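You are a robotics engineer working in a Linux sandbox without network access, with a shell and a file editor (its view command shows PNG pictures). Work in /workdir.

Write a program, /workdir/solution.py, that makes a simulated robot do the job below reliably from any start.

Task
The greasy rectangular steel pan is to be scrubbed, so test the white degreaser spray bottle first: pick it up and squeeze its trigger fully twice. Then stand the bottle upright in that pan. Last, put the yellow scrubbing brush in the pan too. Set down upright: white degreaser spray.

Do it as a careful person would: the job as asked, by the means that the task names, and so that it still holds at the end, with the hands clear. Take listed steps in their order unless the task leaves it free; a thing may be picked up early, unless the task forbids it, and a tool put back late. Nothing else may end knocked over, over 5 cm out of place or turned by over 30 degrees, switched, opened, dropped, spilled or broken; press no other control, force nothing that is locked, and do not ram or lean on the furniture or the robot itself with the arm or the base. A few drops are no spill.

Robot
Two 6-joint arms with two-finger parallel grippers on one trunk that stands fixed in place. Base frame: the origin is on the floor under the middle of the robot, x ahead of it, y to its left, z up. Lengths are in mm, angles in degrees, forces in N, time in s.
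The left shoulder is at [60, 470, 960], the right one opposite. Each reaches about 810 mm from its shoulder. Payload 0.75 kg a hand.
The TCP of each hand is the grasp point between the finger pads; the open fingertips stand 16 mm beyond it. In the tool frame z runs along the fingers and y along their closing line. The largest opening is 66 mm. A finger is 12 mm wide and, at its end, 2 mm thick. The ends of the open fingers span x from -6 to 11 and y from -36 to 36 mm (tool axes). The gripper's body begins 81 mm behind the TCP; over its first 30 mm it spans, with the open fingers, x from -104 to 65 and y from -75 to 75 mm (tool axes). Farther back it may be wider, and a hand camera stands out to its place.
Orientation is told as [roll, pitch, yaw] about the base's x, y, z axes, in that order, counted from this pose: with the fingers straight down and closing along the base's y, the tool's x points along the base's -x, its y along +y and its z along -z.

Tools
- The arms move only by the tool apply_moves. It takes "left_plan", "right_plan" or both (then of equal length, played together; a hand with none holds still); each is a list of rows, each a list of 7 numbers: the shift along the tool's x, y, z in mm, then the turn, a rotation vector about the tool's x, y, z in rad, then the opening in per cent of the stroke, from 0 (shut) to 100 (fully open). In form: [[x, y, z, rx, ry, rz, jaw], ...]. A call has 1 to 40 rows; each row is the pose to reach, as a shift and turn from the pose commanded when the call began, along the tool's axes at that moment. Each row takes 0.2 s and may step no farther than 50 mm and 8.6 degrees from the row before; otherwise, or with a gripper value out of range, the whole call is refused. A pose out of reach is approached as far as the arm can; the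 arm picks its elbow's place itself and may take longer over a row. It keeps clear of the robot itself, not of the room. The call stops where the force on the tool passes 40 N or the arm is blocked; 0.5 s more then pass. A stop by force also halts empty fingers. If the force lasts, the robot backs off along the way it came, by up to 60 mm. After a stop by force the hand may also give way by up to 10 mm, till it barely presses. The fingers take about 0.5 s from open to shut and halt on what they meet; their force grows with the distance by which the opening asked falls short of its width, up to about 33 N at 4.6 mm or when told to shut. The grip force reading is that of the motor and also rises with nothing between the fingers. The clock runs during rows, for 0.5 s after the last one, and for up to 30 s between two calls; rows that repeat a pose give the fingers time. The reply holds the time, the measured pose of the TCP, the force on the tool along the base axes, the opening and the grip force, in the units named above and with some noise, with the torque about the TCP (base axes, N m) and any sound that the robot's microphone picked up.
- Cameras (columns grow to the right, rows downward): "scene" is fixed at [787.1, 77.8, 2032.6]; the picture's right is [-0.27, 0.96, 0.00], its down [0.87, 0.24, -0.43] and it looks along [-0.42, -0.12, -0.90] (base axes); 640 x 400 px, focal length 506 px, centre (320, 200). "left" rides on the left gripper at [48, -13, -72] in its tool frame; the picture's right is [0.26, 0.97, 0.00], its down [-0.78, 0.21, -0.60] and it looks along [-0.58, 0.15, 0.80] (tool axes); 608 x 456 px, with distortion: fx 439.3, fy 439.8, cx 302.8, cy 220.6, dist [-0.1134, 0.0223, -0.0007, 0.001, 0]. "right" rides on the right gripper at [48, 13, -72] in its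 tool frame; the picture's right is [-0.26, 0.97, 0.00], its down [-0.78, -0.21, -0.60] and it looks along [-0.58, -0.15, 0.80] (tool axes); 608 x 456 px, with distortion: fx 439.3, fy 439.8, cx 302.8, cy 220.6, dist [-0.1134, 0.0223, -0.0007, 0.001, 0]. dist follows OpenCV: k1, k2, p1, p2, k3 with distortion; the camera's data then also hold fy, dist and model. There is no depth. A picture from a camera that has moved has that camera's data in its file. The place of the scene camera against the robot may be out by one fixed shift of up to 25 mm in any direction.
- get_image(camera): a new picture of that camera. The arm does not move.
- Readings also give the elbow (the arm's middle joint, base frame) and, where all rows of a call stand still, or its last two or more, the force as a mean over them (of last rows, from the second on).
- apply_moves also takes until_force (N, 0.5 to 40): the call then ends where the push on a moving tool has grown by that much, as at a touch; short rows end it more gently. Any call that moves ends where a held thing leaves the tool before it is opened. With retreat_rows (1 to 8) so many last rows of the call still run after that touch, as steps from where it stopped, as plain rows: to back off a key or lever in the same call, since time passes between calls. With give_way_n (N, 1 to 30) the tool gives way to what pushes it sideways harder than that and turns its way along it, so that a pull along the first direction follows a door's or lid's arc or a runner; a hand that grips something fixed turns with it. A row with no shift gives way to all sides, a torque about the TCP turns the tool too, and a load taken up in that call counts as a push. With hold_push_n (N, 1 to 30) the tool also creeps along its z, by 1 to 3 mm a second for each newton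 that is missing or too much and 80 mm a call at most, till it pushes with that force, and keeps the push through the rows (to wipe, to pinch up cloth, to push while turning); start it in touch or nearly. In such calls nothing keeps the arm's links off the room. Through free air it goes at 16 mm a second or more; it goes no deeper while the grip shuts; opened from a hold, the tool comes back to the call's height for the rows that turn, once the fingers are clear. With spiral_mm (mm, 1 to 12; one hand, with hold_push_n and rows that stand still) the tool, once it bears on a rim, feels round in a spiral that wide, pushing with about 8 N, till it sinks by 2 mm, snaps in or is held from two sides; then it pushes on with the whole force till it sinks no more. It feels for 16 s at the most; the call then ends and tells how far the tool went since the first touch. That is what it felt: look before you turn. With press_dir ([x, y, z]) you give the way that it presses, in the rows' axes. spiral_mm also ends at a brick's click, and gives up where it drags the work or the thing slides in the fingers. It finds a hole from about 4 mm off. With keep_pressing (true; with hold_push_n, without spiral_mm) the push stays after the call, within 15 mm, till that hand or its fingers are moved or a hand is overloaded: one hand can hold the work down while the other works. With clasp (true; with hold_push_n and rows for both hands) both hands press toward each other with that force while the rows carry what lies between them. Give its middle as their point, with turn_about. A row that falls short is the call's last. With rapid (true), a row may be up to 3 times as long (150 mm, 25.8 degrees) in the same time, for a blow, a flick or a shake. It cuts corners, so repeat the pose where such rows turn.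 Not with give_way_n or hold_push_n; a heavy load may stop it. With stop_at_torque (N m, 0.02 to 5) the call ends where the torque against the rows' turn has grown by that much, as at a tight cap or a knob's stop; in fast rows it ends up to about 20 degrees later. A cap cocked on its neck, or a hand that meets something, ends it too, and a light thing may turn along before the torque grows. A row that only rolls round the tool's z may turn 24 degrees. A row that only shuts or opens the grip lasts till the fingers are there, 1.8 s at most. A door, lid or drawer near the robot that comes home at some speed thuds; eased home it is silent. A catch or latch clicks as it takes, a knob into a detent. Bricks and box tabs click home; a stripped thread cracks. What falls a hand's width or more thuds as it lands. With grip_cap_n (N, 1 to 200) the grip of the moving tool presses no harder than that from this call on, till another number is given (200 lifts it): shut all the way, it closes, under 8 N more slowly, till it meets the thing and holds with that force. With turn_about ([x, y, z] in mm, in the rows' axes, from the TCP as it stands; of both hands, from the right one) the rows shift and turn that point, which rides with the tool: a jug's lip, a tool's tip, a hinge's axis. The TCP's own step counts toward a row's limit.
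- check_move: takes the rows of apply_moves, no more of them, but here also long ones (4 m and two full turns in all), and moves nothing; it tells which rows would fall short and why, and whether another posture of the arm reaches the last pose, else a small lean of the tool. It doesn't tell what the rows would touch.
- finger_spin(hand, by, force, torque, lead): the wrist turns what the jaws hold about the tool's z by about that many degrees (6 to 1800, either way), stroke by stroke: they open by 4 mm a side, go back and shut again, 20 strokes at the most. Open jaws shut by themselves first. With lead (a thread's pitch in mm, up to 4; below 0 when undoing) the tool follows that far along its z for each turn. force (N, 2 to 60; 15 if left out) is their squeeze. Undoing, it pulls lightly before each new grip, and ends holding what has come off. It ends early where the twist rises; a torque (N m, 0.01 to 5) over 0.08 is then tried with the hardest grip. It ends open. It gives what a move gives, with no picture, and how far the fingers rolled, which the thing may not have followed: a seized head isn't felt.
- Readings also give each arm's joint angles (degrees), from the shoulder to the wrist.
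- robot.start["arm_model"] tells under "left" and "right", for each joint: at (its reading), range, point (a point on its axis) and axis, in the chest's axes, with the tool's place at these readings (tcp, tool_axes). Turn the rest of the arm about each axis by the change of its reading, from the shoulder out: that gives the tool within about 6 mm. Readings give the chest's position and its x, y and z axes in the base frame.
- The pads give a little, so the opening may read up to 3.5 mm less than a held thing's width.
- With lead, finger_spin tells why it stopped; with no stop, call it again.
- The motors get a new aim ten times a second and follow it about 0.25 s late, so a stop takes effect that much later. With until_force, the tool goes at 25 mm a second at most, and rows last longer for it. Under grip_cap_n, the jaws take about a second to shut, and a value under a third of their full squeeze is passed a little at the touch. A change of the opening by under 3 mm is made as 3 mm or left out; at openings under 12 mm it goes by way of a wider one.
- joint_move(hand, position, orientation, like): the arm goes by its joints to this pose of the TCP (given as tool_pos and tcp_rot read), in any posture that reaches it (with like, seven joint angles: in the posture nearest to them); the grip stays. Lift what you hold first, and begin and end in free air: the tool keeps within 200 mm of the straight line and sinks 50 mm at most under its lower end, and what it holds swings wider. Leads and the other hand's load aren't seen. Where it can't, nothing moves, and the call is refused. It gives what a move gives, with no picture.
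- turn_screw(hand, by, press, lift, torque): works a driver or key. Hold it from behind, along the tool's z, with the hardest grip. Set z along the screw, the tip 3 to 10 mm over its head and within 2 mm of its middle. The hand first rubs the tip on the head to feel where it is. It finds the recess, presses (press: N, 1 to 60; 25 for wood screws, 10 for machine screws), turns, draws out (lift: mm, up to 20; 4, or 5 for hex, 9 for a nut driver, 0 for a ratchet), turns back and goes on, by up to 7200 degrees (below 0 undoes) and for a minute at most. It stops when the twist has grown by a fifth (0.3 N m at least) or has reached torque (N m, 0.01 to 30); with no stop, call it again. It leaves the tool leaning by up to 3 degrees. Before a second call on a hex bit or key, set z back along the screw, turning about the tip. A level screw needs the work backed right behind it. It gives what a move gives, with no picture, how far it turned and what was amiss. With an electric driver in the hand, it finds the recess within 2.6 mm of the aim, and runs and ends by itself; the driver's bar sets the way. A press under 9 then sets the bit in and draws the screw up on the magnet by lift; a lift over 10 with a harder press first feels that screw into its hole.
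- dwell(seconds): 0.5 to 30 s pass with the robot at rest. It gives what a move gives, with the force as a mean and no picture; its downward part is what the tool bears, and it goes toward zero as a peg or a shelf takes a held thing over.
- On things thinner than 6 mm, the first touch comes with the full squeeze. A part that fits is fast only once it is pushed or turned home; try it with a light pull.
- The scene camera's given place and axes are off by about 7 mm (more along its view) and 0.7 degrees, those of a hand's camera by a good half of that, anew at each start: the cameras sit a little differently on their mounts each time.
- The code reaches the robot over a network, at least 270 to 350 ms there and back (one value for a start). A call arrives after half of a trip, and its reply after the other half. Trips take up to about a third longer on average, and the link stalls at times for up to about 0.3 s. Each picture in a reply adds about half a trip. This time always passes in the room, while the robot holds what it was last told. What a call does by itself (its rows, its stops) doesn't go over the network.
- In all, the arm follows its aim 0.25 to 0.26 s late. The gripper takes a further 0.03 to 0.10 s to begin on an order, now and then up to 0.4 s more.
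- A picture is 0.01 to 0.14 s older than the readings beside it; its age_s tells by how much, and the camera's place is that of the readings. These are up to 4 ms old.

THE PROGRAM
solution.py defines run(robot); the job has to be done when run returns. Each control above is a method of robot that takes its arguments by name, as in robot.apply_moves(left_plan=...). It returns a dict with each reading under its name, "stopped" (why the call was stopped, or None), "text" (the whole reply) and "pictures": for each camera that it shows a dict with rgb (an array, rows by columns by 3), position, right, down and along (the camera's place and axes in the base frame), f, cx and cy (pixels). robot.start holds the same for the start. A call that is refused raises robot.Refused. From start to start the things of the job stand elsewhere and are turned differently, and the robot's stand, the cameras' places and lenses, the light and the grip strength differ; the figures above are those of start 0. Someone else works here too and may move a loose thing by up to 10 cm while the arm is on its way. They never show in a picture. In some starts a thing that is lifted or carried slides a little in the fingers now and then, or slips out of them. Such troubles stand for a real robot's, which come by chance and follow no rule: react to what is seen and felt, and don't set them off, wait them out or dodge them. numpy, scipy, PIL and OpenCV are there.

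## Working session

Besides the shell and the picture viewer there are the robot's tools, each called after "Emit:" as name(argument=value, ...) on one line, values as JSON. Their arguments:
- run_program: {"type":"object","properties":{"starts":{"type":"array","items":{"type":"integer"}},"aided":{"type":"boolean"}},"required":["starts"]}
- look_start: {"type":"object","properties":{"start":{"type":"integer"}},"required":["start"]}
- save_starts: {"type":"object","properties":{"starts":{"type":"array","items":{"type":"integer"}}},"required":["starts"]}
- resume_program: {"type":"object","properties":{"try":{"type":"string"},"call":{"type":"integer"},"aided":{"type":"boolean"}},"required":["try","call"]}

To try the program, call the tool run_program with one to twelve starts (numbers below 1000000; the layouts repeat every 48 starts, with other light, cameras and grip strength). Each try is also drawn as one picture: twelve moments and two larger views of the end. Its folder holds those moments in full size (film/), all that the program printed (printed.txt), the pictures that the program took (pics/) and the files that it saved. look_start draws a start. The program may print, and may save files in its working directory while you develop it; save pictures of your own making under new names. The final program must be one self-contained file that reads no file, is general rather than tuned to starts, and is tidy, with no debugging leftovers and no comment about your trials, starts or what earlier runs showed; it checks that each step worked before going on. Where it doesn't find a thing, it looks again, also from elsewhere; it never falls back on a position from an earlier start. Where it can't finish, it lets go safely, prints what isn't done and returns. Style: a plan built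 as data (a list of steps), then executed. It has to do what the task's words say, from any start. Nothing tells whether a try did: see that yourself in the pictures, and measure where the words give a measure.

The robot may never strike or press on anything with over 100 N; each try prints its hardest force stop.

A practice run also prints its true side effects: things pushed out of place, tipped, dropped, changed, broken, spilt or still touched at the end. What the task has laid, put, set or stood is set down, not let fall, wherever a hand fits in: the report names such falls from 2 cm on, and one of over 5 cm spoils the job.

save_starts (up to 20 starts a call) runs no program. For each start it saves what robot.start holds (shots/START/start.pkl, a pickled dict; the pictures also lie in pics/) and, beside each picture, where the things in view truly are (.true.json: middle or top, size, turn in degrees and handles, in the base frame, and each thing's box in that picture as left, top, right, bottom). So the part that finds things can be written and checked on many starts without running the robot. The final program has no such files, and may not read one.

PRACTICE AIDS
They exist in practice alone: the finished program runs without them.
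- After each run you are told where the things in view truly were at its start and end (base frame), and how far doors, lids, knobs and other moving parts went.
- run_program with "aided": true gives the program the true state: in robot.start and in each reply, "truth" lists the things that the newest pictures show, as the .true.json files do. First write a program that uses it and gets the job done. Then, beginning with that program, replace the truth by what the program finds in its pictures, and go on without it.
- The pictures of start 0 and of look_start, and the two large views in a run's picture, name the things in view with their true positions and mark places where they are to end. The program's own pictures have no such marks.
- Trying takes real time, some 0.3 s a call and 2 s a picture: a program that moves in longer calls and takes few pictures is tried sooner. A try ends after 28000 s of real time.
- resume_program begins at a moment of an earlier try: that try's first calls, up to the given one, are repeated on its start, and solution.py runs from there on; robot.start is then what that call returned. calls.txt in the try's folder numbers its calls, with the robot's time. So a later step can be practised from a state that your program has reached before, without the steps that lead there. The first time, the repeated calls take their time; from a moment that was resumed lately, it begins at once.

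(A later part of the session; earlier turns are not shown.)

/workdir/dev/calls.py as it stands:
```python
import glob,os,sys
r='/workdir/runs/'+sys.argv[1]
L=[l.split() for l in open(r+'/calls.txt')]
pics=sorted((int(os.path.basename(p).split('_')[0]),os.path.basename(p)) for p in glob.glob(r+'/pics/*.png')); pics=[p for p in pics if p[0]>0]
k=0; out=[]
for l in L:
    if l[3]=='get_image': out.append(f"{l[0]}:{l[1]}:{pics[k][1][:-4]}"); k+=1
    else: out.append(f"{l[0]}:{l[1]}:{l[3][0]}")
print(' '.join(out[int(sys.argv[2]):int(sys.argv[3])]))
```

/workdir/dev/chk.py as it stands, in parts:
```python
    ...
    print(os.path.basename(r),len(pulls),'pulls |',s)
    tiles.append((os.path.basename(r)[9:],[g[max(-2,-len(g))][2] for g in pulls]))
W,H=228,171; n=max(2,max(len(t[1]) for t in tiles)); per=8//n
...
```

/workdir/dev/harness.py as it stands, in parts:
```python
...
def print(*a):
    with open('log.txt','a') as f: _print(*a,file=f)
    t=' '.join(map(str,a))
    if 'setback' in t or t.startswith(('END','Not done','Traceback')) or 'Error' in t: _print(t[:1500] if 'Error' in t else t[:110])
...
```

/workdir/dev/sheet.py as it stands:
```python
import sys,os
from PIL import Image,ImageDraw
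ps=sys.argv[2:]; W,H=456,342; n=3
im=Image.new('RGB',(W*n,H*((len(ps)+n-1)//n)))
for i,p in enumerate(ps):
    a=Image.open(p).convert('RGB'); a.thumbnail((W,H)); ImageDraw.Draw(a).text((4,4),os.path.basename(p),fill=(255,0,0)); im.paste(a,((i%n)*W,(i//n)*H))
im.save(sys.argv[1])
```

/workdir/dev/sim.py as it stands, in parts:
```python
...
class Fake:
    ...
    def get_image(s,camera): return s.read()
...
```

View /tmp/both.png

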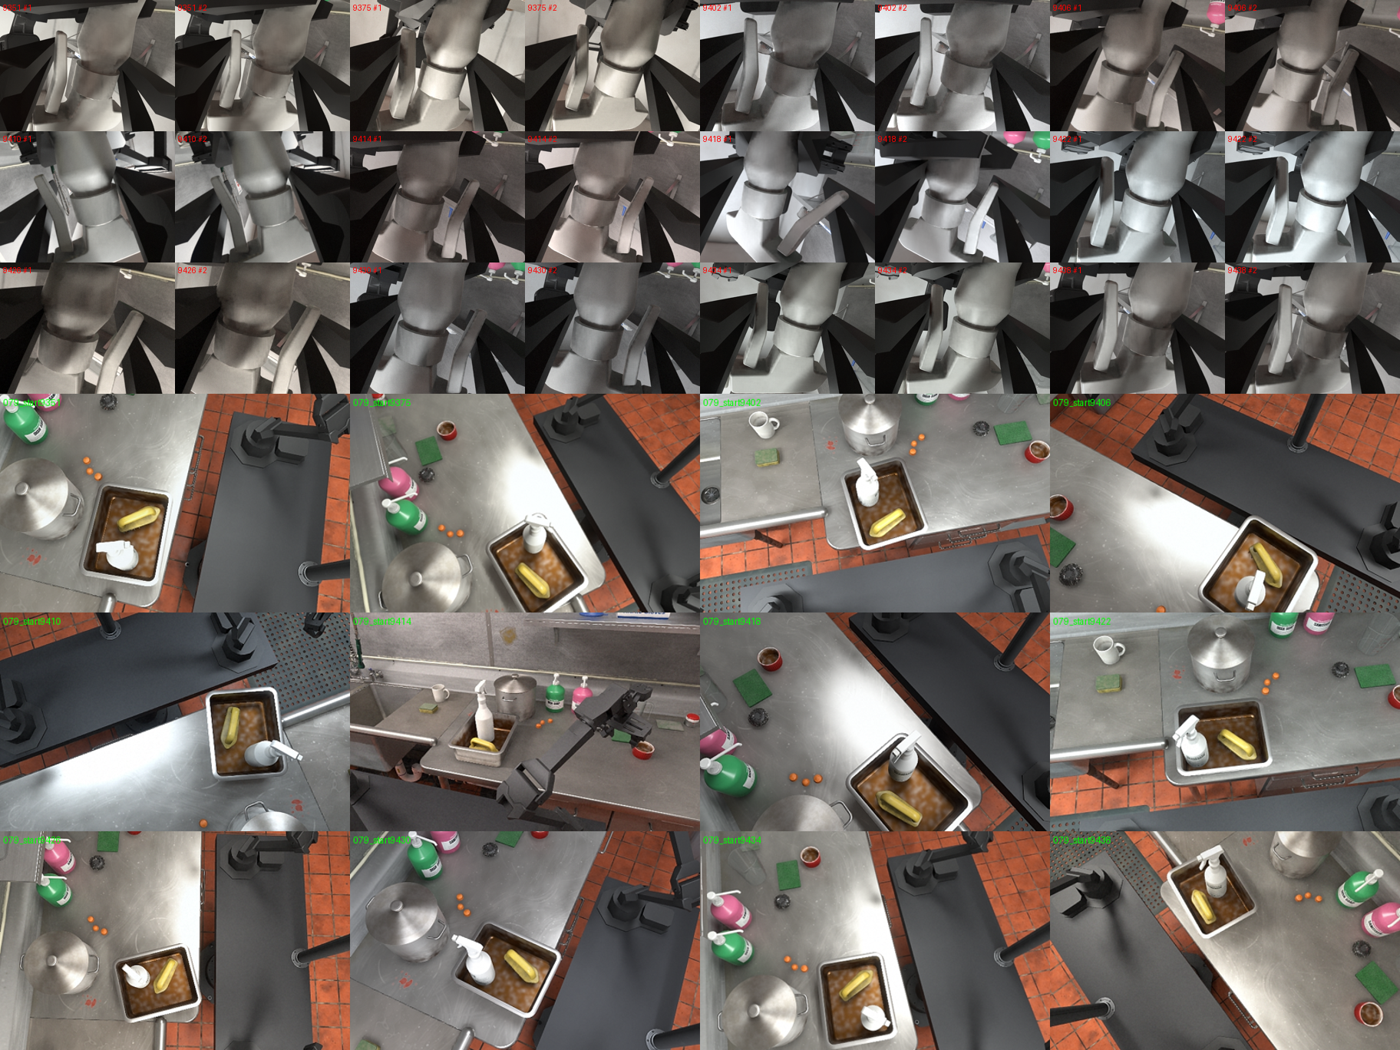

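```bash
cd /workdir; P=runs/079_start9418/pics; ls $P/*.png | sed -n 22,45p | xargs -n1 basename | tr '\n' ' '; python dev/sheet.py /tmp/a.png $P/074_left.png $P/077_left.png $P/084_left.png $P/094_scene.png $P/118_left.png $(ls $P/12[0-9]_left.png | head -1); cat > solution.py <<'E'
def run(robot):
    print(robot.start.get("text"))
    r=robot.get_image(camera="left")
    t=r.get("truth"); t=t["things"] if isinstance(t,dict) else t
    print([x for x in t or [] if "degreaser" in x["name"]])
    robot.get_image(camera="scene"); robot.get_image(camera="right")
E
sed -n 135,290p dev/src/h_plans.py | grep -n "def station\|def crowding\|def trigger\|def squeez" 
```

```text
074_left.png 075_right.png 077_left.png 084_left.png 094_scene.png 098_right.png 099_right.png 103_left.png 105_left.png 108_left.png 110_left.png 112_left.png 115_left.png 116_right.png 118_left.png 126_left.png 131_left.png 137_scene.png 138_right.png 144_right.png 145_scene.png 147_scene.png 148_right.png 169_scene.png 46:    def stations(self):
68:    def squeezing_at(self, place, yaw):
77:    def crowding(held_at, side):
```

View /tmp/a.png

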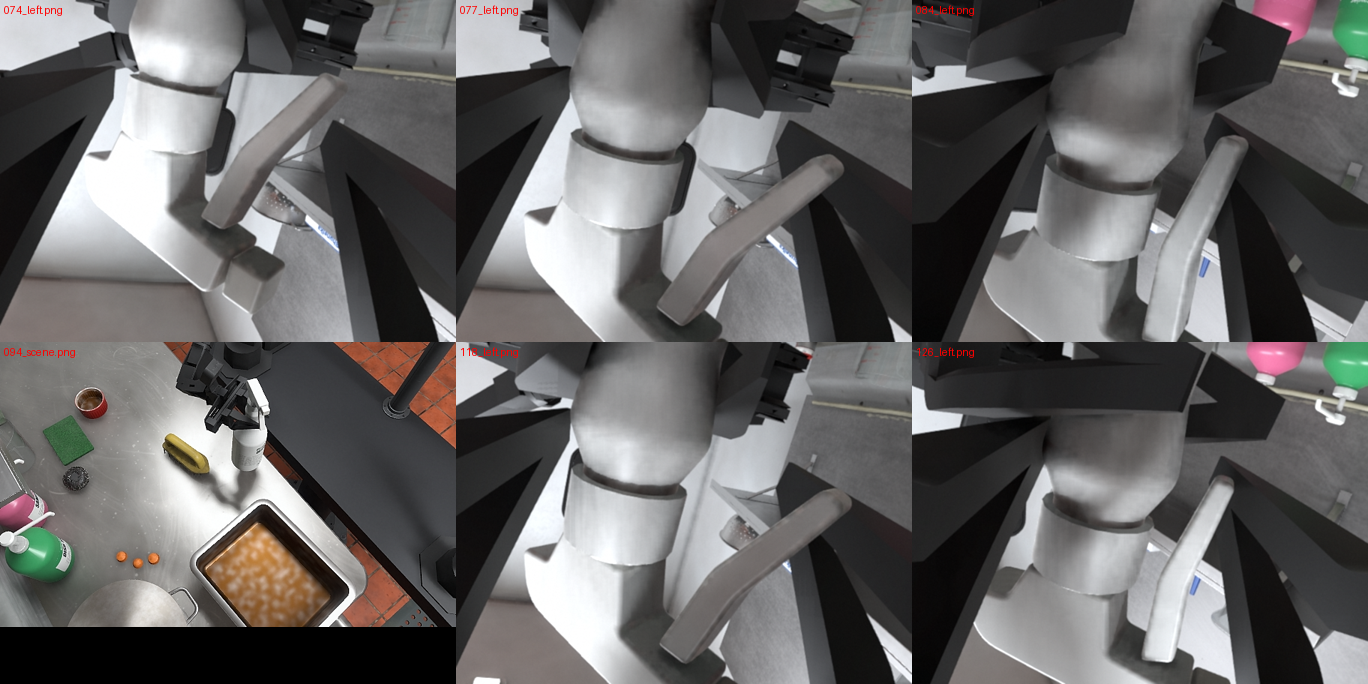

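Emit:
resume_program(try="079_start9418", call=69, aided=true)

```text
start 9418: the program ran to its end; ended at 157 s after 3 calls; force stops 1, the hardest at 40 N; side effects: degreaser trigger was pressed out of turn; degreaser is still touched; picture: runs/080_start9418/film.png
truly, at the start (base frame, mm): white degreaser spray middle [621.0, -172.0, 1010.0], turned 137.0 degrees; degreaser trigger middle [646.0, -194.0, 1120.0], turned to -0.0 degrees (shut 0.0, open 22.0); gastro pan top [484.0, 181.0, 859.0], turned -85.0 degrees; scrubbing brush middle [447.0, -236.0, 897.0], turned 105.0 degrees; steam pan middle [484.0, 181.0, 905.0], turned -85.0 degrees
truly, at the end (base frame, mm): white degreaser spray middle [326.0, -104.0, 1071.0], turned -108.0 degrees; degreaser trigger middle [335.0, -71.0, 1180.0], turned to -0.0 degrees (shut 0.0, open 22.0); gastro pan top [484.0, 181.0, 859.0], turned -85.0 degrees; scrubbing brush middle [447.0, -236.0, 897.0], turned 105.0 degrees; steam pan middle [484.0, 181.0, 905.0], turned -85.0 degrees
truly, parts that move: degreaser trigger turns from 0 (shut) to 22 (open) degrees: -0 at the start, -0 to 22 on the way, -0 at the end; sanitiser pump slides from 0 (shut) to 20 (open) mm: -0 at the start, -0 to -0 on the way, -0 at the end; dish soap pump slides from 0 (shut) to 20 (open) mm: -0 at the start, -0 to -0 on the way, -0 at the end; utensil drawer slides from 0 (shut) to 400 (open) mm: 0 at the start, 0 to 0 on the way, 0 at the end
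time_s: 155.6
left_tool_pos: [320.7, -110.7, 1168.7]
left_tcp_rot: [9.2, -70.3, -70.4]
left_wrist_force: [1.4, -4.3, 2.7]
left_torque: [-0.05, 0.0, 0.0]
left_opening: 66.1
left_grasp_force: 0.1
left_joint angles: [68.0, 18.0, 0.0, 70.4, -18.4, 22.3, 16.3]
left_elbow: [116.0, 331.0, 1227.0]
right_tool_pos: [323.4, -92.2, 1131.6]
right_tcp_rot: [-141.9, -83.3, -107.3]
right_wrist_force: [-0.3, 0.9, -1.8]
right_torque: [0.29, 0.17, 0.13]
right_opening: 29.3
right_grasp_force: 33.0
right_joint angles: [29.9, 10.9, 0.0, 104.7, -81.4, -84.3, 59.3]
right_elbow: [160.0, -412.9, 1243.0]
left joints allow a turn about the tool's z of: [190.0, -160.0]
chest position: [0.0, -0.0, 960.0]
chest axes: [[1.0, 0.0, -0.0001], [0.0, 1.0, 0.0], [0.0001, 0.0, 1.0]]
stops so far: 1, the hardest at 40 N
stopped in row 20 (left hand): the force on the tool passed its limit at 40 N (the readings are from after the stop) (hand on the other arm); the commanded pose is now the measured one
[{'name': 'white degreaser spray', 'centre': [326.0, -104.0, 1071.0], 'size': [97.0, 84.0, 310.0], 'yaw': -108.0, 'tilt': 1, 'foot_top_z': [916.0, 1227.0]}, {'name': 'degreaser trigger', 'centre': [335.0, -71.0, 1181.0], 'handles': [[337.0, -64.0, 1168.0]], 'moves': 'turns', 'axis': [-0.95, 0.3, -0.01], 'pivot': [332.0, -79.0, 1208.0], 'now': -0.0, 'shut_open': [0.0, 22.0]}]
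```

Emit:
resume_program(try="079_start9418", call=66, aided=true)

```text
start 9418: the program ran to its end; ended at 147 s after 3 calls; force stops 0; side effects: degreaser trigger was pressed out of turn; degreaser is still touched; degreaser trigger is still touched; picture: runs/081_start9418/film.png
truly, at the start (base frame, mm): white degreaser spray middle [621.0, -172.0, 1010.0], turned 137.0 degrees; degreaser trigger middle [646.0, -194.0, 1120.0], turned to -0.0 degrees (shut 0.0, open 22.0); gastro pan top [484.0, 181.0, 859.0], turned -85.0 degrees; scrubbing brush middle [447.0, -236.0, 897.0], turned 105.0 degrees; steam pan middle [484.0, 181.0, 905.0], turned -85.0 degrees
truly, at the end (base frame, mm): white degreaser spray middle [331.0, -105.0, 1073.0], turned -108.0 degrees; degreaser trigger middle [336.0, -84.0, 1182.0], turned to 22.0 degrees (shut 0.0, open 22.0); gastro pan top [484.0, 181.0, 859.0], turned -85.0 degrees; scrubbing brush middle [447.0, -236.0, 897.0], turned 105.0 degrees; steam pan middle [484.0, 181.0, 905.0], turned -85.0 degrees
truly, parts that move: degreaser trigger turns from 0 (shut) to 22 (open) degrees: -0 at the start, -0 to 22 on the way, 22 at the end; sanitiser pump slides from 0 (shut) to 20 (open) mm: -0 at the start, -0 to -0 on the way, -0 at the end; dish soap pump slides from 0 (shut) to 20 (open) mm: -0 at the start, -0 to -0 on the way, -0 at the end; utensil drawer slides from 0 (shut) to 400 (open) mm: 0 at the start, 0 to 0 on the way, 0 at the end
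time_s: 145.7
left_tool_pos: [312.0, -116.5, 1168.5]
left_tcp_rot: [9.0, -71.0, -62.5]
left_wrist_force: [2.3, -36.5, 7.3]
left_torque: [0.06, 0.11, 0.75]
left_opening: 46.4
left_grasp_force: 27.2
left_joint angles: [72.4, 19.7, 0.0, 68.4, -41.6, 28.1, 41.4]
left_elbow: [108.0, 320.0, 1222.0]
right_tool_pos: [328.5, -94.3, 1133.0]
right_tcp_rot: [-141.9, -82.7, -108.3]
right_wrist_force: [3.8, 10.8, -9.3]
right_torque: [0.12, 0.09, -0.07]
right_opening: 29.3
right_grasp_force: 33.0
right_joint angles: [29.3, 11.0, 0.0, 104.7, -80.8, -84.2, 58.8]
right_elbow: [161.0, -412.9, 1243.0]
left joints allow a turn about the tool's z of: [210.0, -130.0]
chest position: [0.0, -0.0, 960.0]
chest axes: [[1.0, 0.0, -0.0001], [0.0, 1.0, 0.0], [0.0001, 0.0, 1.0]]
[{'name': 'white degreaser spray', 'centre': [331.0, -105.0, 1073.0], 'size': [97.0, 84.0, 310.0], 'yaw': -108.0, 'tilt': 1, 'foot_top_z': [917.0, 1229.0]}, {'name': 'degreaser trigger', 'centre': [336.0, -84.0, 1182.0], 'handles': [[337.0, -83.0, 1167.0]], 'moves': 'turns', 'axis': [-0.95, 0.32, -0.01], 'pivot': [337.0, -83.0, 1210.0], 'now': 22.0, 'shut_open': [0.0, 22.0]}]
```

```bash
cd /workdir/dev; ./mk.sh final; md5sum ../solution.py; sed -n 136,215p src/h_plans.py; grep -n "def station" -A32 src/h_plans.py | tail -40; sed -n '/^def wrist_postures/,/^def stretch/p' src/b_kin.py
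```

```text
7a1ecc717a0134740b6f07784b57b7fe  ../solution.py

    @cache
    def around(self, name, *without):
        """What is in the way of handling a thing; by the brush's turn the bottle has left the counter."""
        gone = () if self.room.in_pan("bottle") else ("bottle",)
        return Obstacles(self.room.solids(self.hand, ("arm", name, *gone, *without)))

    def bearings(self, place, widest):
        radial = 10 * round(heading(place - shoulder(self.hand)) / 10)
        return range(radial - widest, radial + widest + 1, 10)

    def effort(self, tool):
        """The cost of a pose of the tool, raised for each time that it has ended badly."""
        shunned = self.room.rig.arms[self.hand].shunned
        times = sum(distance(tool, pose) < 40 and angle_between(tool, pose) < 15 for pose in shunned)
        return strain(self.hand, tool) + 3 * times

    def handling(self, tools, least, name, *without):
        """The cost of taking the hand through some poses at a thing, no nearer than `least` to anything else."""
        cost = max(self.effort(tool) for tool in tools)
        if cost == np.inf:
            return cost
        around, cloud = self.around(name, *without), NARROW_CLOUD if name == "brush" else HAND_CLOUD
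        gap = min(around.arm_gap(self.hand, easiest_posture(self.hand, tool), cloud) for tool in tools)
        doubt = min(self.unseen.gap(cloud, tool) for tool in tools)
        return cost + over(-gap, -28, 9) + min(over(-doubt, -15, 15), 8) if gap > least else np.inf

    def taking(self, name, pose, grip):
        stages = APPROACH[name](grip)
        cost = self.handling([pose @ stages[0], pose @ stages[-1]], -4 if name == "brush" else 6, name)
        above = over_rim(self.hand, name, pose @ grip)
        return max(cost, strain(self.hand, above)) + (name == "bottle") * laden_strain(self.hand, above)

    def putting(self, name, pose, grip, *without):
        above = over_rim(self.hand, name, pose @ grip)
        cost = self.handling([pose @ grip, above], 6, name, *without)
        if cost == np.inf or name == "bottle" and easiest_posture(self.hand, pose @ waist_approach(grip)[1]) is None:
            return np.inf
        cost += (name == "bottle") * laden_strain(self.hand, above)
        return cost + min(over(-self.unseen.gap(CLOUD[name], shifted(pose, LIFT * UP)), -10, 15), 8)

    # -- where to hold the bottle for the other hand

    @cached_property
    def stations(self):
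        """(cost, place) of the places for the bottle's foot, low over the counter or else over the rim."""
        found = []
        for x, y in itertools.product((330, 380, 430), range(-200, 251, 50)):
            below = self.around("bottle", "counter").gap(CLOUD["bottle"][:56], standing(x, y, self.floor, 0))
            outside = (np.abs(apply(inverse(self.pan), (x, y, 0))[:2]) > PAN_MOUTH).any()
            if below > 25 and outside:
                found.append((0.0, (x, y, self.floor + LIFT)))
            found.append((1.0 if below > 10 else 2.0, (x, y, self.floor + OVER_RIM)))
        return found

    @cache
    def holding_at(self, place, bearing):
        """(cost, the shoulder's angle, the largest one to come from) for holding the bottle at a station."""
        tool = standing(*place, 0) @ waist_grip(bearing)
        cost = self.effort(tool) + laden_strain(self.hand, tool)
        if cost == np.inf:
            return cost, 0, 0
        posture = easiest_posture(self.hand, tool)
        return cost, int(np.ceil(posture[1])), farthest_lean(self.hand, posture)

    @cache
    def squeezing_at(self, place, yaw):
        """(cost, side) for the other hand to work the trigger of a bottle that is held like this."""
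        bottle, hand = standing(*place, yaw), OTHER[self.hand]
        side = 1 if apply(inverse(bottle), shoulder(hand))[1] > 0 else -1
        stages = trigger_approach(side)
        return max(strain(hand, bottle @ tool) for tool in (stages[0], stages[-1], trigger_seat(side))), side

    @staticmethod
    @cache
    def crowding(held_at, side):
        """The cost of the two hands' nearness to each other, and of a holding finger under the trigger's tip."""
        holder = Obstacles([(GRIPPER_SOLID + finger_solid(32), waist_grip(held_at))])
        gap = min(holder.gap(HAND_CLOUD, tool) for tool in (trigger_approach(side)[-1], trigger_seat(side)))
        return np.inf if gap < 2.5 else over(-gap, -9, 4) + 2 * (95 < abs(held_at) < 165)
207-        return max(strain(hand, bottle @ tool) for tool in (stages[0], stages[-1], trigger_seat(side))), side
208-
209-    @staticmethod
210-    @cache
211-    def crowding(held_at, side):
212-        """The cost of the two hands' nearness to each other, and of a holding finger under the trigger's tip."""
--
439:    def station(self, hand, lean, held_at, passable=anywhere):
440-        """(cost with the steps after it, the bottle's pose, the side to come from) for squeezing."""
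441-        planner, best = self.planners[hand], (np.inf, None, None)
442-        for least, place in planner.stations:
443-            for bearing in planner.bearings(place, 80):
444-                cost, next_lean, farthest = planner.holding_at(place, bearing)
445-                if least + cost + self.least_place < best[0] and lean <= farthest:
446-                    yaw = wrap(bearing - held_at)
447-                    squeezing, side = planner.squeezing_at(place, yaw)
448-                    cost += least + squeezing + planner.crowding(held_at, side)
449-                    if cost + self.least_place < best[0]:
450-                        cost += min(self.bottle_place(hand, next_lean), self.cost_anew(next_lean))
451-                        if cost < best[0] and passable(pose := standing(*place, yaw)):
452-                            best = (cost, pose, side)
453-        return best
454-
455-    def cost_anew(self, lean):
456-        """About what is still to be done with the bottle costs if it is first set down and taken anew."""
457-        return 2.5 * SECOND_PICK + self.least_place + over(lean, 25, 12)
458-
459-    def bottle_grip(self, poses, squeeze, reluctance=0.0):
460-        """(cost, hand, grip) for taking the bottle, given its pose by each hand's readings."""
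461-        options = []
462-        for hand, pose in poses.items():
463-            for bearing in self.planners[hand].bearings(pose[:3, 3], 60):
464-                grip = waist_grip(grip_bearing(waist_grip(bearing - yaw_of(pose))))
465-                options.append((self.planners[hand].taking("bottle", pose, grip), hand, grip))
466-        best = (np.inf, None, None)
467-        for cost, hand, grip in sorted(options, key=lambda option: option[0]):
468-            if cost + self.least_place < best[0]:
469-                lean = int(np.ceil(easiest_posture(hand, poses[hand] @ grip)[1] + 2))
470-                use = self.station(hand, lean, grip_bearing(grip))[0] if squeeze else self.bottle_place(hand, lean)
471-                cost += min(use, self.cost_anew(lean) + reluctance)
def wrist_postures(hand, arm_joints, axes, margin=3.0):
    """The postures with these waist, shoulder and elbow angles that give the tool these axes, within the limits."""
    sense, found = -SIDE[hand], []
    forearm = spin("z", sense * arm_joints[0]) @ spin("y", arm_joints[1] + arm_joints[2] - 90)
    rest = forearm.T @ axes @ FINGERS_LEVEL.T
    for s in (1, -1):
        posture = np.array([*arm_joints, sense * heading((-s * rest[2, 0], s * rest[1, 0])),
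                            s * np.degrees(np.arccos(np.clip(rest[0, 0], -1, 1))),
                            sense * heading((s * rest[0, 2], s * rest[0, 1]))])
        if (posture >= JOINT_LOW + margin).all() and (posture <= JOINT_HIGH - margin).all():
            found.append(posture)
    return found


def postures(hand, pose, margin=3.0):
    """The elbow-up postures that reach a pose, `margin` degrees inside the joints' limits."""
    wrist = pose[:3, 3] - HAND * pose[:3, 2] - shoulder(hand)
    span = np.linalg.norm(wrist)
    if not 100 < span < UPPER_ARM + FOREARM - 2:
        return []
    rise = np.degrees(np.arcsin(wrist[2] / span))
    at_shoulder = np.degrees(np.arccos((UPPER_ARM ** 2 + span ** 2 - FOREARM ** 2) / (2 * UPPER_ARM * span)))
    at_wrist = np.degrees(np.arccos((FOREARM ** 2 + span ** 2 - UPPER_ARM ** 2) / (2 * FOREARM * span)))
    lean, dip = 90 - rise - at_shoulder - UPPER_ARM_BEND, at_wrist - rise
    return wrist_postures(hand, (-SIDE[hand] * heading(wrist), lean, dip + 90 - lean), pose[:3, :3], margin)


def nearest(candidates, like):
    return min(candidates, key=lambda p: np.abs(p - like).sum(), default=None)


def nearest_posture(hand, pose, like):
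    return nearest(postures(hand, pose), like)


def posture_with(hand, arm_joints, axes, like):
    return nearest(wrist_postures(hand, arm_joints, axes), like)


def leaning(hand, posture, lean, least_elbow=LEAST_ELBOW):
    """The posture with another shoulder angle but the tool's height and axes kept, or None."""
    tool, _, wrist = forward(hand, posture)
    drop = shoulder(hand)[2] + UPPER_ARM * np.cos(np.radians(lean + UPPER_ARM_BEND)) - wrist[2]
    elbow = np.degrees(np.arcsin(np.clip(drop / FOREARM, -1, 1))) + 90 - lean
    return posture_with(hand, (posture[0], lean, elbow), tool[:3, :3], posture) if elbow > least_elbow else None


# The bottle is near the payload: far out, the shoulder can hold it and lean forward, but not draw it back.
LADEN_MASSES = np.array([0.85, 0.93, 0.98])     # at the elbow, the wrist and the tool, kg
MOST_MOMENT = 1.13                              # kg m


def overload(hand, posture):
    """By how much the weight of an arm with the bottle is beyond what its shoulder can draw back."""
    tool, elbow, wrist = forward(hand, posture)
    outward = spin("z", -SIDE[hand] * posture[0])[:, 0]
    return LADEN_MASSES @ (np.array([elbow, wrist, tool[:3, 3]]) - shoulder(hand)) @ outward / 1000 - MOST_MOMENT


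def farthest_lean(hand, posture):
    """The largest shoulder angle from which an arm with the bottle can come to this posture."""
    lean = posture[1]
    while (outer := leaning(hand, posture, lean + 2)) is not None and overload(hand, outer) < -0.01:
        lean += 2
    return lean + 0.5
```

Emit:
run_program(starts=[9445,9448,9453,9456,9461,9464,9469,9472,9477,9480,9485,9488])

```text
start 9445: the program ran to its end; ended at 436 s after 190 calls; force stops 0; side effects: none; picture: runs/082_start9445/film.png
truly, at the start (base frame, mm): white degreaser spray middle [440.0, -225.0, 1010.0], turned 41.0 degrees; degreaser trigger middle [415.0, -248.0, 1120.0], turned to -0.0 degrees (shut 0.0, open 22.0); gastro pan top [390.0, 150.0, 859.0], turned -172.0 degrees; scrubbing brush middle [361.0, -368.0, 897.0], turned 26.0 degrees; steam pan middle [390.0, 150.0, 905.0], turned -172.0 degrees
truly, at the end (base frame, mm): white degreaser spray middle [321.0, 99.0, 1014.0], turned 53.0 degrees; gastro pan top [390.0, 150.0, 859.0], turned -172.0 degrees; scrubbing brush middle [471.0, 161.0, 901.0], turned -85.0 degrees; steam pan middle [390.0, 150.0, 905.0], turned -172.0 degrees
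truly, parts that move: degreaser trigger turns from 0 (shut) to 22 (open) degrees: -0 at the start, -0 to 22 on the way, -0 at the end; sanitiser pump slides from 0 (shut) to 20 (open) mm: -0 at the start, -0 to -0 on the way, -0 at the end; utensil drawer slides from 0 (shut) to 400 (open) mm: 0 at the start, 0 to 0 on the way, 0 at the end; dish soap pump slides from 0 (shut) to 20 (open) mm: -0 at the start, -0 to -0 on the way, -0 at the end
take the hands out of the view
find the pan, the bottle and the brush
pick up the bottle
bring the free hand to the trigger
squeeze the trigger fully
squeeze the trigger fully again
stand the bottle upright in the pan
pick up the brush
put the brush in the pan
pick up the brush
put the brush in the pan
take the hands clear and look the work over
The job is done.

start 9448: the program ran to its end; ended at 349 s after 172 calls; force stops 1, the hardest at 40 N; side effects: none; picture: runs/082_start9448/film.png
truly, at the start (base frame, mm): white degreaser spray middle [559.0, -227.0, 1010.0], turned 168.0 degrees; degreaser trigger middle [592.0, -234.0, 1120.0], turned to -0.0 degrees (shut 0.0, open 22.0); gastro pan top [373.0, 69.0, 859.0], turned -84.0 degrees; scrubbing brush middle [414.0, -245.0, 897.0], turned 51.0 degrees; steam pan middle [373.0, 69.0, 905.0], turned -84.0 degrees; sponge middle [700.0, 505.0, 871.0]; carrot end middle [588.0, -125.0, 863.0], turned -10.0 degrees; carrot end middle [628.0, -140.0, 863.0], turned -90.0 degrees; carrot end middle [653.0, -180.0, 863.0], turned -50.0 degrees
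truly, at the end (base frame, mm): white degreaser spray middle [391.0, 126.0, 1014.0], turned -86.0 degrees; degreaser trigger middle [388.0, 160.0, 1124.0], turned to -0.0 degrees (shut 0.0, open 22.0); scrubbing brush middle [328.0, 12.0, 901.0], turned 111.0 degrees; steam pan middle [373.0, 69.0, 905.0], turned -84.0 degrees; baked-on ramekin middle [483.0, -650.0, 878.0], turned -90.0 degrees
truly, parts that move: degreaser trigger turns from 0 (shut) to 22 (open) degrees: -0 at the start, -0 to 22 on the way, -0 at the end; dish soap pump slides from 0 (shut) to 20 (open) mm: -0 at the start, -0 to -0 on the way, -0 at the end; utensil drawer slides from 0 (shut) to 400 (open) mm: 0 at the start, 0 to 0 on the way, 0 at the end; sanitiser pump slides from 0 (shut) to 20 (open) mm: -0 at the start, -0 to -0 on the way, -0 at the end
take the hands out of the view
find the pan, the bottle and the brush
pick up the bottle
bring the free hand to the trigger
squeeze the trigger fully
  setback: a move was stopped: stopped in row 17 (left hand): the force on the tool passed its limit at 40 N (the readings are from after the stop); the commanded pose is now the measured one
bring the free hand to the trigger
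squeeze the trigger fully again
stand the bottle upright in the pan
pick up the brush
put the brush in the pan
take the hands clear and look the work over
The job is done.

start 9453: the program ran to its end; ended at 641 s after 310 calls; force stops 1, the hardest at 40 N; side effects: none; picture: runs/082_start9453/film.png
truly, at the start (base frame, mm): white degreaser spray middle [649.0, -172.0, 1010.0], turned 164.0 degrees; degreaser trigger middle [682.0, -181.0, 1120.0], turned to -0.0 degrees (shut 0.0, open 22.0); gastro pan top [470.0, 143.0, 859.0], turned 0.0 degrees; scrubbing brush middle [429.0, -117.0, 897.0], turned 126.0 degrees; steam pan middle [470.0, 143.0, 905.0], turned 0.0 degrees
truly, at the end (base frame, mm): white degreaser spray middle [395.0, 100.0, 1014.0], turned -65.0 degrees; degreaser trigger middle [381.0, 130.0, 1124.0], turned to -0.0 degrees (shut 0.0, open 22.0); gastro pan top [470.0, 143.0, 859.0], turned 0.0 degrees; scrubbing brush middle [551.0, 141.0, 901.0], turned -93.0 degrees; steam pan middle [470.0, 143.0, 905.0], turned 0.0 degrees
truly, parts that move: degreaser trigger turns from 0 (shut) to 22 (open) degrees: -0 at the start, -0 to 22 on the way, -0 at the end; dish soap pump slides from 0 (shut) to 20 (open) mm: -0 at the start, -0 to -0 on the way, -0 at the end; utensil drawer slides from 0 (shut) to 400 (open) mm: 0 at the start, 0 to 0 on the way, 0 at the end; sanitiser pump slides from 0 (shut) to 20 (open) mm: -0 at the start, -0 to -0 on the way, -0 at the end
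take the hands out of the view
find the pan, the bottle and the brush
pick up the bottle
bring the free hand to the trigger
pick up the bottle
bring the free hand to the trigger
squeeze the trigger fully
  setback: a move was stopped: stopped in row 4 (left hand): the force on the tool passed its limit at 40 N (the readings are from after the stop); the commanded pose is now the measured one
squeeze the trigger fully again
stand the bottle upright in the pan
pick up the brush
put the brush in the pan
pick up the brush
  setback: the left hand's camera doesn't see the brush
pick up the brush
put the brush in the pan
pick up the brush
put the brush in the pan
take the hands clear and look the work over
The job is done.

start 9456: the program ran to its end; ended at 306 s after 142 calls; force stops 0; side effects: none; picture: runs/082_start9456/film.png
truly, at the start (base frame, mm): white degreaser spray middle [590.0, -339.0, 1010.0], turned 122.0 degrees; degreaser trigger middle [608.0, -367.0, 1120.0], turned to -0.0 degrees (shut 0.0, open 22.0); gastro pan top [430.0, 70.0, 859.0], turned -146.0 degrees; scrubbing brush middle [424.0, -193.0, 897.0], turned 2.0 degrees; steam pan middle [430.0, 70.0, 905.0], turned -146.0 degrees
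truly, at the end (base frame, mm): white degreaser spray middle [521.0, 81.0, 1014.0], turned -172.0 degrees; degreaser trigger middle [554.0, 86.0, 1124.0], turned to -0.0 degrees (shut 0.0, open 22.0); gastro pan top [430.0, 70.0, 859.0], turned -146.0 degrees; scrubbing brush middle [380.0, 83.0, 901.0], turned 48.0 degrees; steam pan middle [430.0, 70.0, 905.0], turned -146.0 degrees
truly, parts that move: degreaser trigger turns from 0 (shut) to 22 (open) degrees: -0 at the start, -0 to 22 on the way, -0 at the end; sanitiser pump slides from 0 (shut) to 20 (open) mm: -0 at the start, -0 to -0 on the way, -0 at the end; dish soap pump slides from 0 (shut) to 20 (open) mm: -0 at the start, -0 to -0 on the way, -0 at the end; utensil drawer slides from 0 (shut) to 400 (open) mm: 0 at the start, 0 to 0 on the way, 0 at the end
take the hands out of the view
find the pan, the bottle and the brush
pick up the bottle
bring the free hand to the trigger
squeeze the trigger fully
squeeze the trigger fully again
stand the bottle upright in the pan
pick up the brush
put the brush in the pan
take the hands clear and look the work over
The job is done.

start 9461: the program ran to its end; ended at 512 s after 233 calls; force stops 0; side effects: none; picture: runs/082_start9461/film.png
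truly, at the start (base frame, mm): white degreaser spray middle [572.0, -6.0, 1010.0], turned 178.0 degrees; degreaser trigger middle [606.0, -8.0, 1120.0], turned to -0.0 degrees (shut 0.0, open 22.0); gastro pan top [482.0, 307.0, 859.0], turned -167.0 degrees; scrubbing brush middle [368.0, -175.0, 897.0], turned -59.0 degrees; steam pan middle [482.0, 307.0, 905.0], turned -167.0 degrees
truly, at the end (base frame, mm): white degreaser spray middle [556.0, 368.0, 1014.0], turned 154.0 degrees; gastro pan top [482.0, 307.0, 859.0], turned -167.0 degrees; scrubbing brush middle [461.0, 256.0, 901.0], turned -9.0 degrees; steam pan middle [482.0, 307.0, 905.0], turned -167.0 degrees
truly, parts that move: degreaser trigger turns from 0 (shut) to 22 (open) degrees: -0 at the start, -0 to 22 on the way, -0 at the end; sanitiser pump slides from 0 (shut) to 20 (open) mm: -0 at the start, -0 to -0 on the way, -0 at the end; dish soap pump slides from 0 (shut) to 20 (open) mm: -0 at the start, -0 to -0 on the way, -0 at the end; utensil drawer slides from 0 (shut) to 400 (open) mm: 0 at the start, 0 to 0 on the way, 0 at the end
take the hands out of the view
find the pan, the bottle and the brush
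pick up the bottle
bring the free hand to the trigger
pick up the bottle
bring the free hand to the trigger
squeeze the trigger fully
squeeze the trigger fully again
stand the bottle upright in the pan
pick up the brush
put the brush in the pan
pick up the brush
put the brush in the pan
take the hands clear and look the work over
The job is done.

start 9464: the program ran to its end; ended at 473 s after 223 calls; force stops 0; side effects: none; picture: runs/082_start9464/film.png
truly, at the start (base frame, mm): white degreaser spray middle [545.0, -251.0, 1010.0], turned -5.0 degrees; degreaser trigger middle [511.0, -249.0, 1120.0], turned to -0.0 degrees (shut 0.0, open 22.0); gastro pan top [470.0, 147.0, 859.0], turned 0.0 degrees; scrubbing brush middle [313.0, -110.0, 897.0], turned 5.0 degrees; steam pan middle [470.0, 147.0, 905.0], turned 0.0 degrees; baked-on ramekin middle [580.0, -593.0, 878.0], turned -90.0 degrees
truly, at the end (base frame, mm): white degreaser spray middle [385.0, 88.0, 1014.0], turned 50.0 degrees; gastro pan top [470.0, 147.0, 859.0], turned 0.0 degrees; scrubbing brush middle [552.0, 141.0, 901.0], turned -70.0 degrees; steam pan middle [470.0, 147.0, 905.0], turned 0.0 degrees
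truly, parts that move: degreaser trigger turns from 0 (shut) to 22 (open) degrees: -0 at the start, -0 to 22 on the way, -0 at the end; dish soap pump slides from 0 (shut) to 20 (open) mm: -0 at the start, -0 to -0 on the way, -0 at the end; utensil drawer slides from 0 (shut) to 400 (open) mm: 0 at the start, 0 to 0 on the way, 0 at the end
take the hands out of the view
find the pan, the bottle and the brush
pick up the bottle
bring the free hand to the trigger
squeeze the trigger fully
squeeze the trigger fully again
stand the bottle upright in the pan
pick up the brush
  setback: the brush has been moved
pick up the brush
put the brush in the pan
pick up the brush
put the brush in the pan
take the hands clear and look the work over
The job is done.

start 9469: the program ran to its end; ended at 441 s after 211 calls; force stops 0; side effects: none; picture: runs/082_start9469/film.png
truly, at the start (base frame, mm): white degreaser spray middle [528.0, -306.0, 1010.0], turned 37.0 degrees; degreaser trigger middle [501.0, -326.0, 1120.0], turned to -0.0 degrees (shut 0.0, open 22.0); gastro pan top [444.0, 103.0, 859.0], turned -5.0 degrees; scrubbing brush middle [356.0, -273.0, 897.0], turned 131.0 degrees; steam pan middle [444.0, 103.0, 905.0], turned -5.0 degrees
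truly, at the end (base frame, mm): white degreaser spray middle [496.0, 59.0, 1014.0], turned -59.0 degrees; degreaser trigger middle [478.0, 87.0, 1124.0], turned to -0.0 degrees (shut 0.0, open 22.0); gastro pan top [444.0, 103.0, 859.0], turned -5.0 degrees; scrubbing brush middle [370.0, 96.0, 901.0], turned -95.0 degrees; steam pan middle [444.0, 103.0, 905.0], turned -5.0 degrees
truly, parts that move: degreaser trigger turns from 0 (shut) to 22 (open) degrees: -0 at the start, -0 to 22 on the way, -0 at the end; utensil drawer slides from 0 (shut) to 400 (open) mm: 0 at the start, 0 to 0 on the way, 0 at the end; dish soap pump slides from 0 (shut) to 20 (open) mm: -0 at the start, -0 to -0 on the way, -0 at the end; sanitiser pump slides from 0 (shut) to 20 (open) mm: -0 at the start, -0 to -0 on the way, -0 at the end; towel drawer slides from 0 (shut) to 400 (open) mm: 0 at the start, 0 to 0 on the way, 0 at the end
take the hands out of the view
find the pan, the bottle and the brush
pick up the bottle
bring the free hand to the trigger
pick up the bottle
bring the free hand to the trigger
squeeze the trigger fully
squeeze the trigger fully again
stand the bottle upright in the pan
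pick up the brush
put the brush in the pan
take the hands clear and look the work over
The job is done.

start 9472: the program ran to its end; ended at 340 s after 151 calls; force stops 0; side effects: none; picture: runs/082_start9472/film.png
truly, at the start (base frame, mm): white degreaser spray middle [601.0, -289.0, 1010.0], turned -17.0 degrees; degreaser trigger middle [569.0, -279.0, 1120.0], turned to -0.0 degrees (shut 0.0, open 22.0); gastro pan top [433.0, 65.0, 859.0], turned -84.0 degrees; scrubbing brush middle [363.0, -207.0, 897.0], turned 24.0 degrees; steam pan middle [433.0, 65.0, 905.0], turned -84.0 degrees; sponge middle [750.0, 455.0, 871.0]
truly, at the end (base frame, mm): white degreaser spray middle [370.0, 139.0, 1014.0], turned 32.0 degrees; degreaser trigger middle [341.0, 121.0, 1124.0], turned to -0.0 degrees (shut 0.0, open 22.0); scrubbing brush middle [411.0, 8.0, 901.0], turned 52.0 degrees; steam pan middle [433.0, 65.0, 905.0], turned -85.0 degrees
truly, parts that move: degreaser trigger turns from 0 (shut) to 22 (open) degrees: -0 at the start, -0 to 22 on the way, -0 at the end; sanitiser pump slides from 0 (shut) to 20 (open) mm: -0 at the start, -0 to -0 on the way, -0 at the end; utensil drawer slides from 0 (shut) to 400 (open) mm: 0 at the start, 0 to 0 on the way, 0 at the end; dish soap pump slides from 0 (shut) to 20 (open) mm: -0 at the start, -0 to -0 on the way, -0 at the end
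take the hands out of the view
find the pan, the bottle and the brush
pick up the bottle
bring the free hand to the trigger
squeeze the trigger fully
squeeze the trigger fully again
stand the bottle upright in the pan
pick up the brush
put the brush in the pan
take the hands clear and look the work over
The job is done.

start 9477: the program ran to its end; ended at 508 s after 231 calls; force stops 0; side effects: none; picture: runs/082_start9477/film.png
truly, at the start (base frame, mm): white degreaser spray middle [596.0, -261.0, 1010.0], turned 33.0 degrees; degreaser trigger middle [567.0, -279.0, 1120.0], turned to -0.0 degrees (shut 0.0, open 22.0); gastro pan top [516.0, 77.0, 859.0], turned -88.0 degrees; scrubbing brush middle [339.0, -347.0, 897.0], turned -96.0 degrees; steam pan middle [516.0, 77.0, 905.0], turned -88.0 degrees; sponge middle [700.0, 505.0, 871.0]
truly, at the end (base frame, mm): white degreaser spray middle [445.0, -14.0, 1014.0], turned -24.0 degrees; degreaser trigger middle [415.0, -1.0, 1124.0], turned to -0.0 degrees (shut 0.0, open 22.0); gastro pan top [516.0, 77.0, 859.0], turned -88.0 degrees; scrubbing brush middle [555.0, 93.0, 901.0], turned 107.0 degrees; steam pan middle [516.0, 77.0, 905.0], turned -88.0 degrees
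truly, parts that move: degreaser trigger turns from 0 (shut) to 22 (open) degrees: -0 at the start, -0 to 22 on the way, -0 at the end; sanitiser pump slides from 0 (shut) to 20 (open) mm: -0 at the start, -0 to -0 on the way, -0 at the end; dish soap pump slides from 0 (shut) to 20 (open) mm: -0 at the start, -0 to -0 on the way, -0 at the end; utensil drawer slides from 0 (shut) to 400 (open) mm: 0 at the start, 0 to 0 on the way, 0 at the end; towel drawer slides from 0 (shut) to 400 (open) mm: 0 at the start, 0 to 0 on the way, 0 at the end
take the hands out of the view
find the pan, the bottle and the brush
pick up the bottle
bring the free hand to the trigger
pick up the bottle
bring the free hand to the trigger
squeeze the trigger fully
squeeze the trigger fully again
stand the bottle upright in the pan
pick up the brush
put the brush in the pan
pick up the brush
put the brush in the pan
take the hands clear and look the work over
The job is done.

start 9480: the program ran to its end; ended at 546 s after 265 calls; force stops 0; side effects: none; picture: runs/082_start9480/film.png
truly, at the start (base frame, mm): white degreaser spray middle [526.0, -249.0, 1010.0], turned 90.0 degrees; degreaser trigger middle [526.0, -282.0, 1120.0], turned to -0.0 degrees (shut 0.0, open 22.0); gastro pan top [395.0, 160.0, 859.0], turned -10.0 degrees; scrubbing brush middle [350.0, -152.0, 897.0], turned 133.0 degrees; steam pan middle [395.0, 160.0, 905.0], turned -10.0 degrees; baked-on ramekin middle [526.0, -650.0, 878.0], turned -90.0 degrees; sponge middle [700.0, 505.0, 871.0]
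truly, at the end (base frame, mm): white degreaser spray middle [319.0, 116.0, 1014.0], turned 163.0 degrees; scrubbing brush middle [473.0, 141.0, 901.0], turned -85.0 degrees; steam pan middle [395.0, 160.0, 905.0], turned -10.0 degrees
truly, parts that move: degreaser trigger turns from 0 (shut) to 22 (open) degrees: -0 at the start, -0 to 22 on the way, -0 at the end; dish soap pump slides from 0 (shut) to 20 (open) mm: -0 at the start, -0 to -0 on the way, -0 at the end; utensil drawer slides from 0 (shut) to 400 (open) mm: 0 at the start, 0 to 0 on the way, 0 at the end; sanitiser pump slides from 0 (shut) to 20 (open) mm: -0 at the start, -0 to -0 on the way, -0 at the end
take the hands out of the view
find the pan, the bottle and the brush
pick up the bottle
bring the free hand to the trigger
squeeze the trigger fully
squeeze the trigger fully again
stand the bottle upright in the pan
pick up the brush
put the brush in the pan
pick up the brush
  setback: the brush has been moved
pick up the brush
put the brush in the pan
pick up the brush
put the brush in the pan
take the hands clear and look the work over
The job is done.

start 9485: the program ran to its end; ended at 325 s after 149 calls; force stops 0; side effects: none; picture: runs/082_start9485/film.png
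truly, at the start (base frame, mm): white degreaser spray middle [602.0, -295.0, 1010.0], turned 168.0 degrees; degreaser trigger middle [635.0, -302.0, 1120.0], turned to -0.0 degrees (shut 0.0, open 22.0); gastro pan top [498.0, 54.0, 859.0], turned 93.0 degrees; scrubbing brush middle [422.0, -245.0, 897.0], turned -117.0 degrees; steam pan middle [498.0, 54.0, 905.0], turned 93.0 degrees
truly, at the end (base frame, mm): white degreaser spray middle [464.0, 123.0, 1014.0], turned -171.0 degrees; degreaser trigger middle [497.0, 128.0, 1124.0], turned to -0.0 degrees (shut 0.0, open 22.0); scrubbing brush middle [489.0, -21.0, 901.0], turned -162.0 degrees; steam pan middle [498.0, 54.0, 905.0], turned 93.0 degrees
truly, parts that move: degreaser trigger turns from 0 (shut) to 22 (open) degrees: -0 at the start, -0 to 22 on the way, -0 at the end; sanitiser pump slides from 0 (shut) to 20 (open) mm: -0 at the start, -0 to -0 on the way, -0 at the end; utensil drawer slides from 0 (shut) to 400 (open) mm: 0 at the start, 0 to 0 on the way, 0 at the end; dish soap pump slides from 0 (shut) to 20 (open) mm: -0 at the start, -0 to -0 on the way, -0 at the end; towel drawer slides from 0 (shut) to 400 (open) mm: 0 at the start, 0 to 0 on the way, 0 at the end
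take the hands out of the view
find the pan, the bottle and the brush
pick up the bottle
bring the free hand to the trigger
squeeze the trigger fully
squeeze the trigger fully again
stand the bottle upright in the pan
pick up the brush
put the brush in the pan
take the hands clear and look the work over
The job is done.

start 9488: the program ran to its end; ended at 648 s after 309 calls; force stops 0; side effects: none; picture: runs/082_start9488/film.png
truly, at the start (base frame, mm): white degreaser spray middle [667.0, -155.0, 1010.0], turned -9.0 degrees; degreaser trigger middle [633.0, -150.0, 1120.0], turned to -0.0 degrees (shut 0.0, open 22.0); gastro pan top [536.0, 128.0, 859.0], turned -12.0 degrees; scrubbing brush middle [488.0, -354.0, 897.0], turned -161.0 degrees; steam pan middle [536.0, 128.0, 905.0], turned -12.0 degrees; sponge middle [750.0, 505.0, 871.0]
truly, at the end (base frame, mm): white degreaser spray middle [621.0, 163.0, 1014.0], turned -10.0 degrees; gastro pan top [536.0, 128.0, 859.0], turned -12.0 degrees; scrubbing brush middle [518.0, 90.0, 901.0], turned 159.0 degrees; steam pan middle [536.0, 128.0, 905.0], turned -12.0 degrees
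truly, parts that move: degreaser trigger turns from 0 (shut) to 22 (open) degrees: -0 at the start, -0 to 22 on the way, -0 at the end; sanitiser pump slides from 0 (shut) to 20 (open) mm: -0 at the start, -0 to -0 on the way, -0 at the end; dish soap pump slides from 0 (shut) to 20 (open) mm: -0 at the start, -0 to -0 on the way, -0 at the end; utensil drawer slides from 0 (shut) to 400 (open) mm: 0 at the start, 0 to 0 on the way, 0 at the end
take the hands out of the view
find the pan, the bottle and the brush
pick up the bottle
bring the free hand to the trigger
pick up the bottle
  setback: the bottle has been moved
pick up the bottle
bring the free hand to the trigger
pick up the bottle
bring the free hand to the trigger
pick up the bottle
bring the free hand to the trigger
squeeze the trigger fully
squeeze the trigger fully again
stand the bottle upright in the pan
pick up the brush
  setback: the brush has turned in the fingers
put the brush in the pan
pick up the brush
put the brush in the pan
take the hands clear and look the work over
The job is done.
```

```bash
cd /workdir; sed -i 's/g\[max(-2,-len(g))\]\[2\] for g in pulls/g[-2 if len(g)>2 else -1][2] for g in pulls/' dev/chk.py; python dev/chk.py 082 | cut -c1-150; python - <<'E'
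from PIL import Image
a,b=Image.open('/tmp/pulls.png'),Image.open('/tmp/ends.png'); b=b.resize((a.width,int(b.height*a.width/b.width)))
im=Image.new('RGB',(a.width,a.height+b.height)); im.paste(a,(0,0)); im.paste(b,(0,a.height)); im.resize((1500,int(im.height*1500/im.width))).save('/tmp/both.png')
E
python dev/calls.py 082_start9448 48 72; md5sum solution.py runs/082_start9488/solution.py runs/079_start9351/solution.py; grep -nE "open\(|truth|pickle|imwrite|np\.load|np\.save|\btrial|start [0-9]" solution.py; tail -22 solution.py
```

```text
082_start9445 2 pulls | s2 r2 s1 r7 l5 r1 l3 r1 l3 s1 r2 s1 r1 s2 r7 s1 l7 s1 l1 s1
082_start9448 2 pulls | s2 r10 l5 r1 l2 s1 r2 l6 r1 l3 s1 r2 s1 r1 s2 r2 s1 r5 s2 r1 s1
082_start9453 2 pulls | s2 r2 s1 r7 s1 r10 l5 r1 l3 r1 l4 s1 r2 s2 r1 s2 r2 s1 r6 s1 l2 s1 l3 s2 r8 s1 l8 s1 l1 s1
082_start9456 2 pulls | s2 r9 l5 r1 l3 r1 l3 s1 r2 s2 r1 s2 r2 s1 r5 s1 r1 s1
082_start9461 2 pulls | s2 r8 s1 l2 s1 l8 r5 l1 r3 l1 r4 s1 l2 s2 l1 s2 r7 s1 l7 s1 l1 s1
082_start9464 2 pulls | s2 r10 l5 r1 l3 r1 l3 s1 r2 s2 r1 s2 r2 s2 r1 s2 r7 s1 l7 s1 l1 s1
082_start9469 2 pulls | s2 r9 s1 r10 l6 r1 l3 r1 l3 s1 r2 s2 r1 s2 r2 s2 r6 s2 r1 s1
082_start9472 2 pulls | s2 r2 s1 r8 l5 r1 l3 r1 l3 s1 r2 s2 r1 s2 r7 s1 r1 s1
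082_start9477 2 pulls | s2 r2 s1 r6 s1 r9 l6 r1 l3 r1 l3 s1 r2 s2 r1 s2 r2 s1 r5 s1 l7 s1 l1 s1
082_start9480 2 pulls | s2 r2 s1 r8 l6 r1 l3 r1 l3 s1 r2 s1 r1 s2 r2 s2 r5 s1 l3 s2 r7 s1 l7 s1 l1 s1
082_start9485 2 pulls | s2 r2 s1 r7 l5 r1 l3 r1 l3 s1 r2 s2 r1 s2 r7 s1 r1 s1
082_start9488 2 pulls | s2 r2 s1 r6 s3 r9 s1 r9 s1 l9 r6 l1 r3 l1 r3 s1 l2 s2 l1 s2 r6 s1 r1 s1 l7 s1 l1 s1
49:92.5:a 50:92.8:063_left 51:101.8:a 52:108.3:a 53:110.2:a 54:113.2:a 55:113.5:070_left 56:117.9:a 57:122.0:a 58:126.8:a 59:128.5:j 60:130.0:j 61:131.6:j 62:133.1:j 63:133.4:080_scene 64:139.4:a 65:141.4:a 66:141.7:084_right 67:142.3:085_right 68:144.2:j 69:145.7:j 70:147.1:j 71:147.4:089_left 72:149.6:a
7a1ecc717a0134740b6f07784b57b7fe  solution.py
7a1ecc717a0134740b6f07784b57b7fe  runs/082_start9488/solution.py
7a1ecc717a0134740b6f07784b57b7fe  runs/079_start9351/solution.py
MOST_ACTIONS, MOST_SETBACKS = 60, 12


def run(robot):
    job, setbacks = Job(robot), []
    for _ in range(MOST_ACTIONS):
        step = next((step for step in PLAN if not step.done(job)), None)
        if step is None or len(setbacks) > MOST_SETBACKS:
            break
        print(step.words)
        before = len(setbacks)
        with reported(setbacks):
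            step.action(job)
        if len(setbacks) > before:
            with reported():
                job.recover()
    undone = [step.words for step in PLAN if not step.done(job)]
    if undone:
        job.give_up()
        print("Not done:", "; ".join(undone))
    else:
        print("The job is done.")
```

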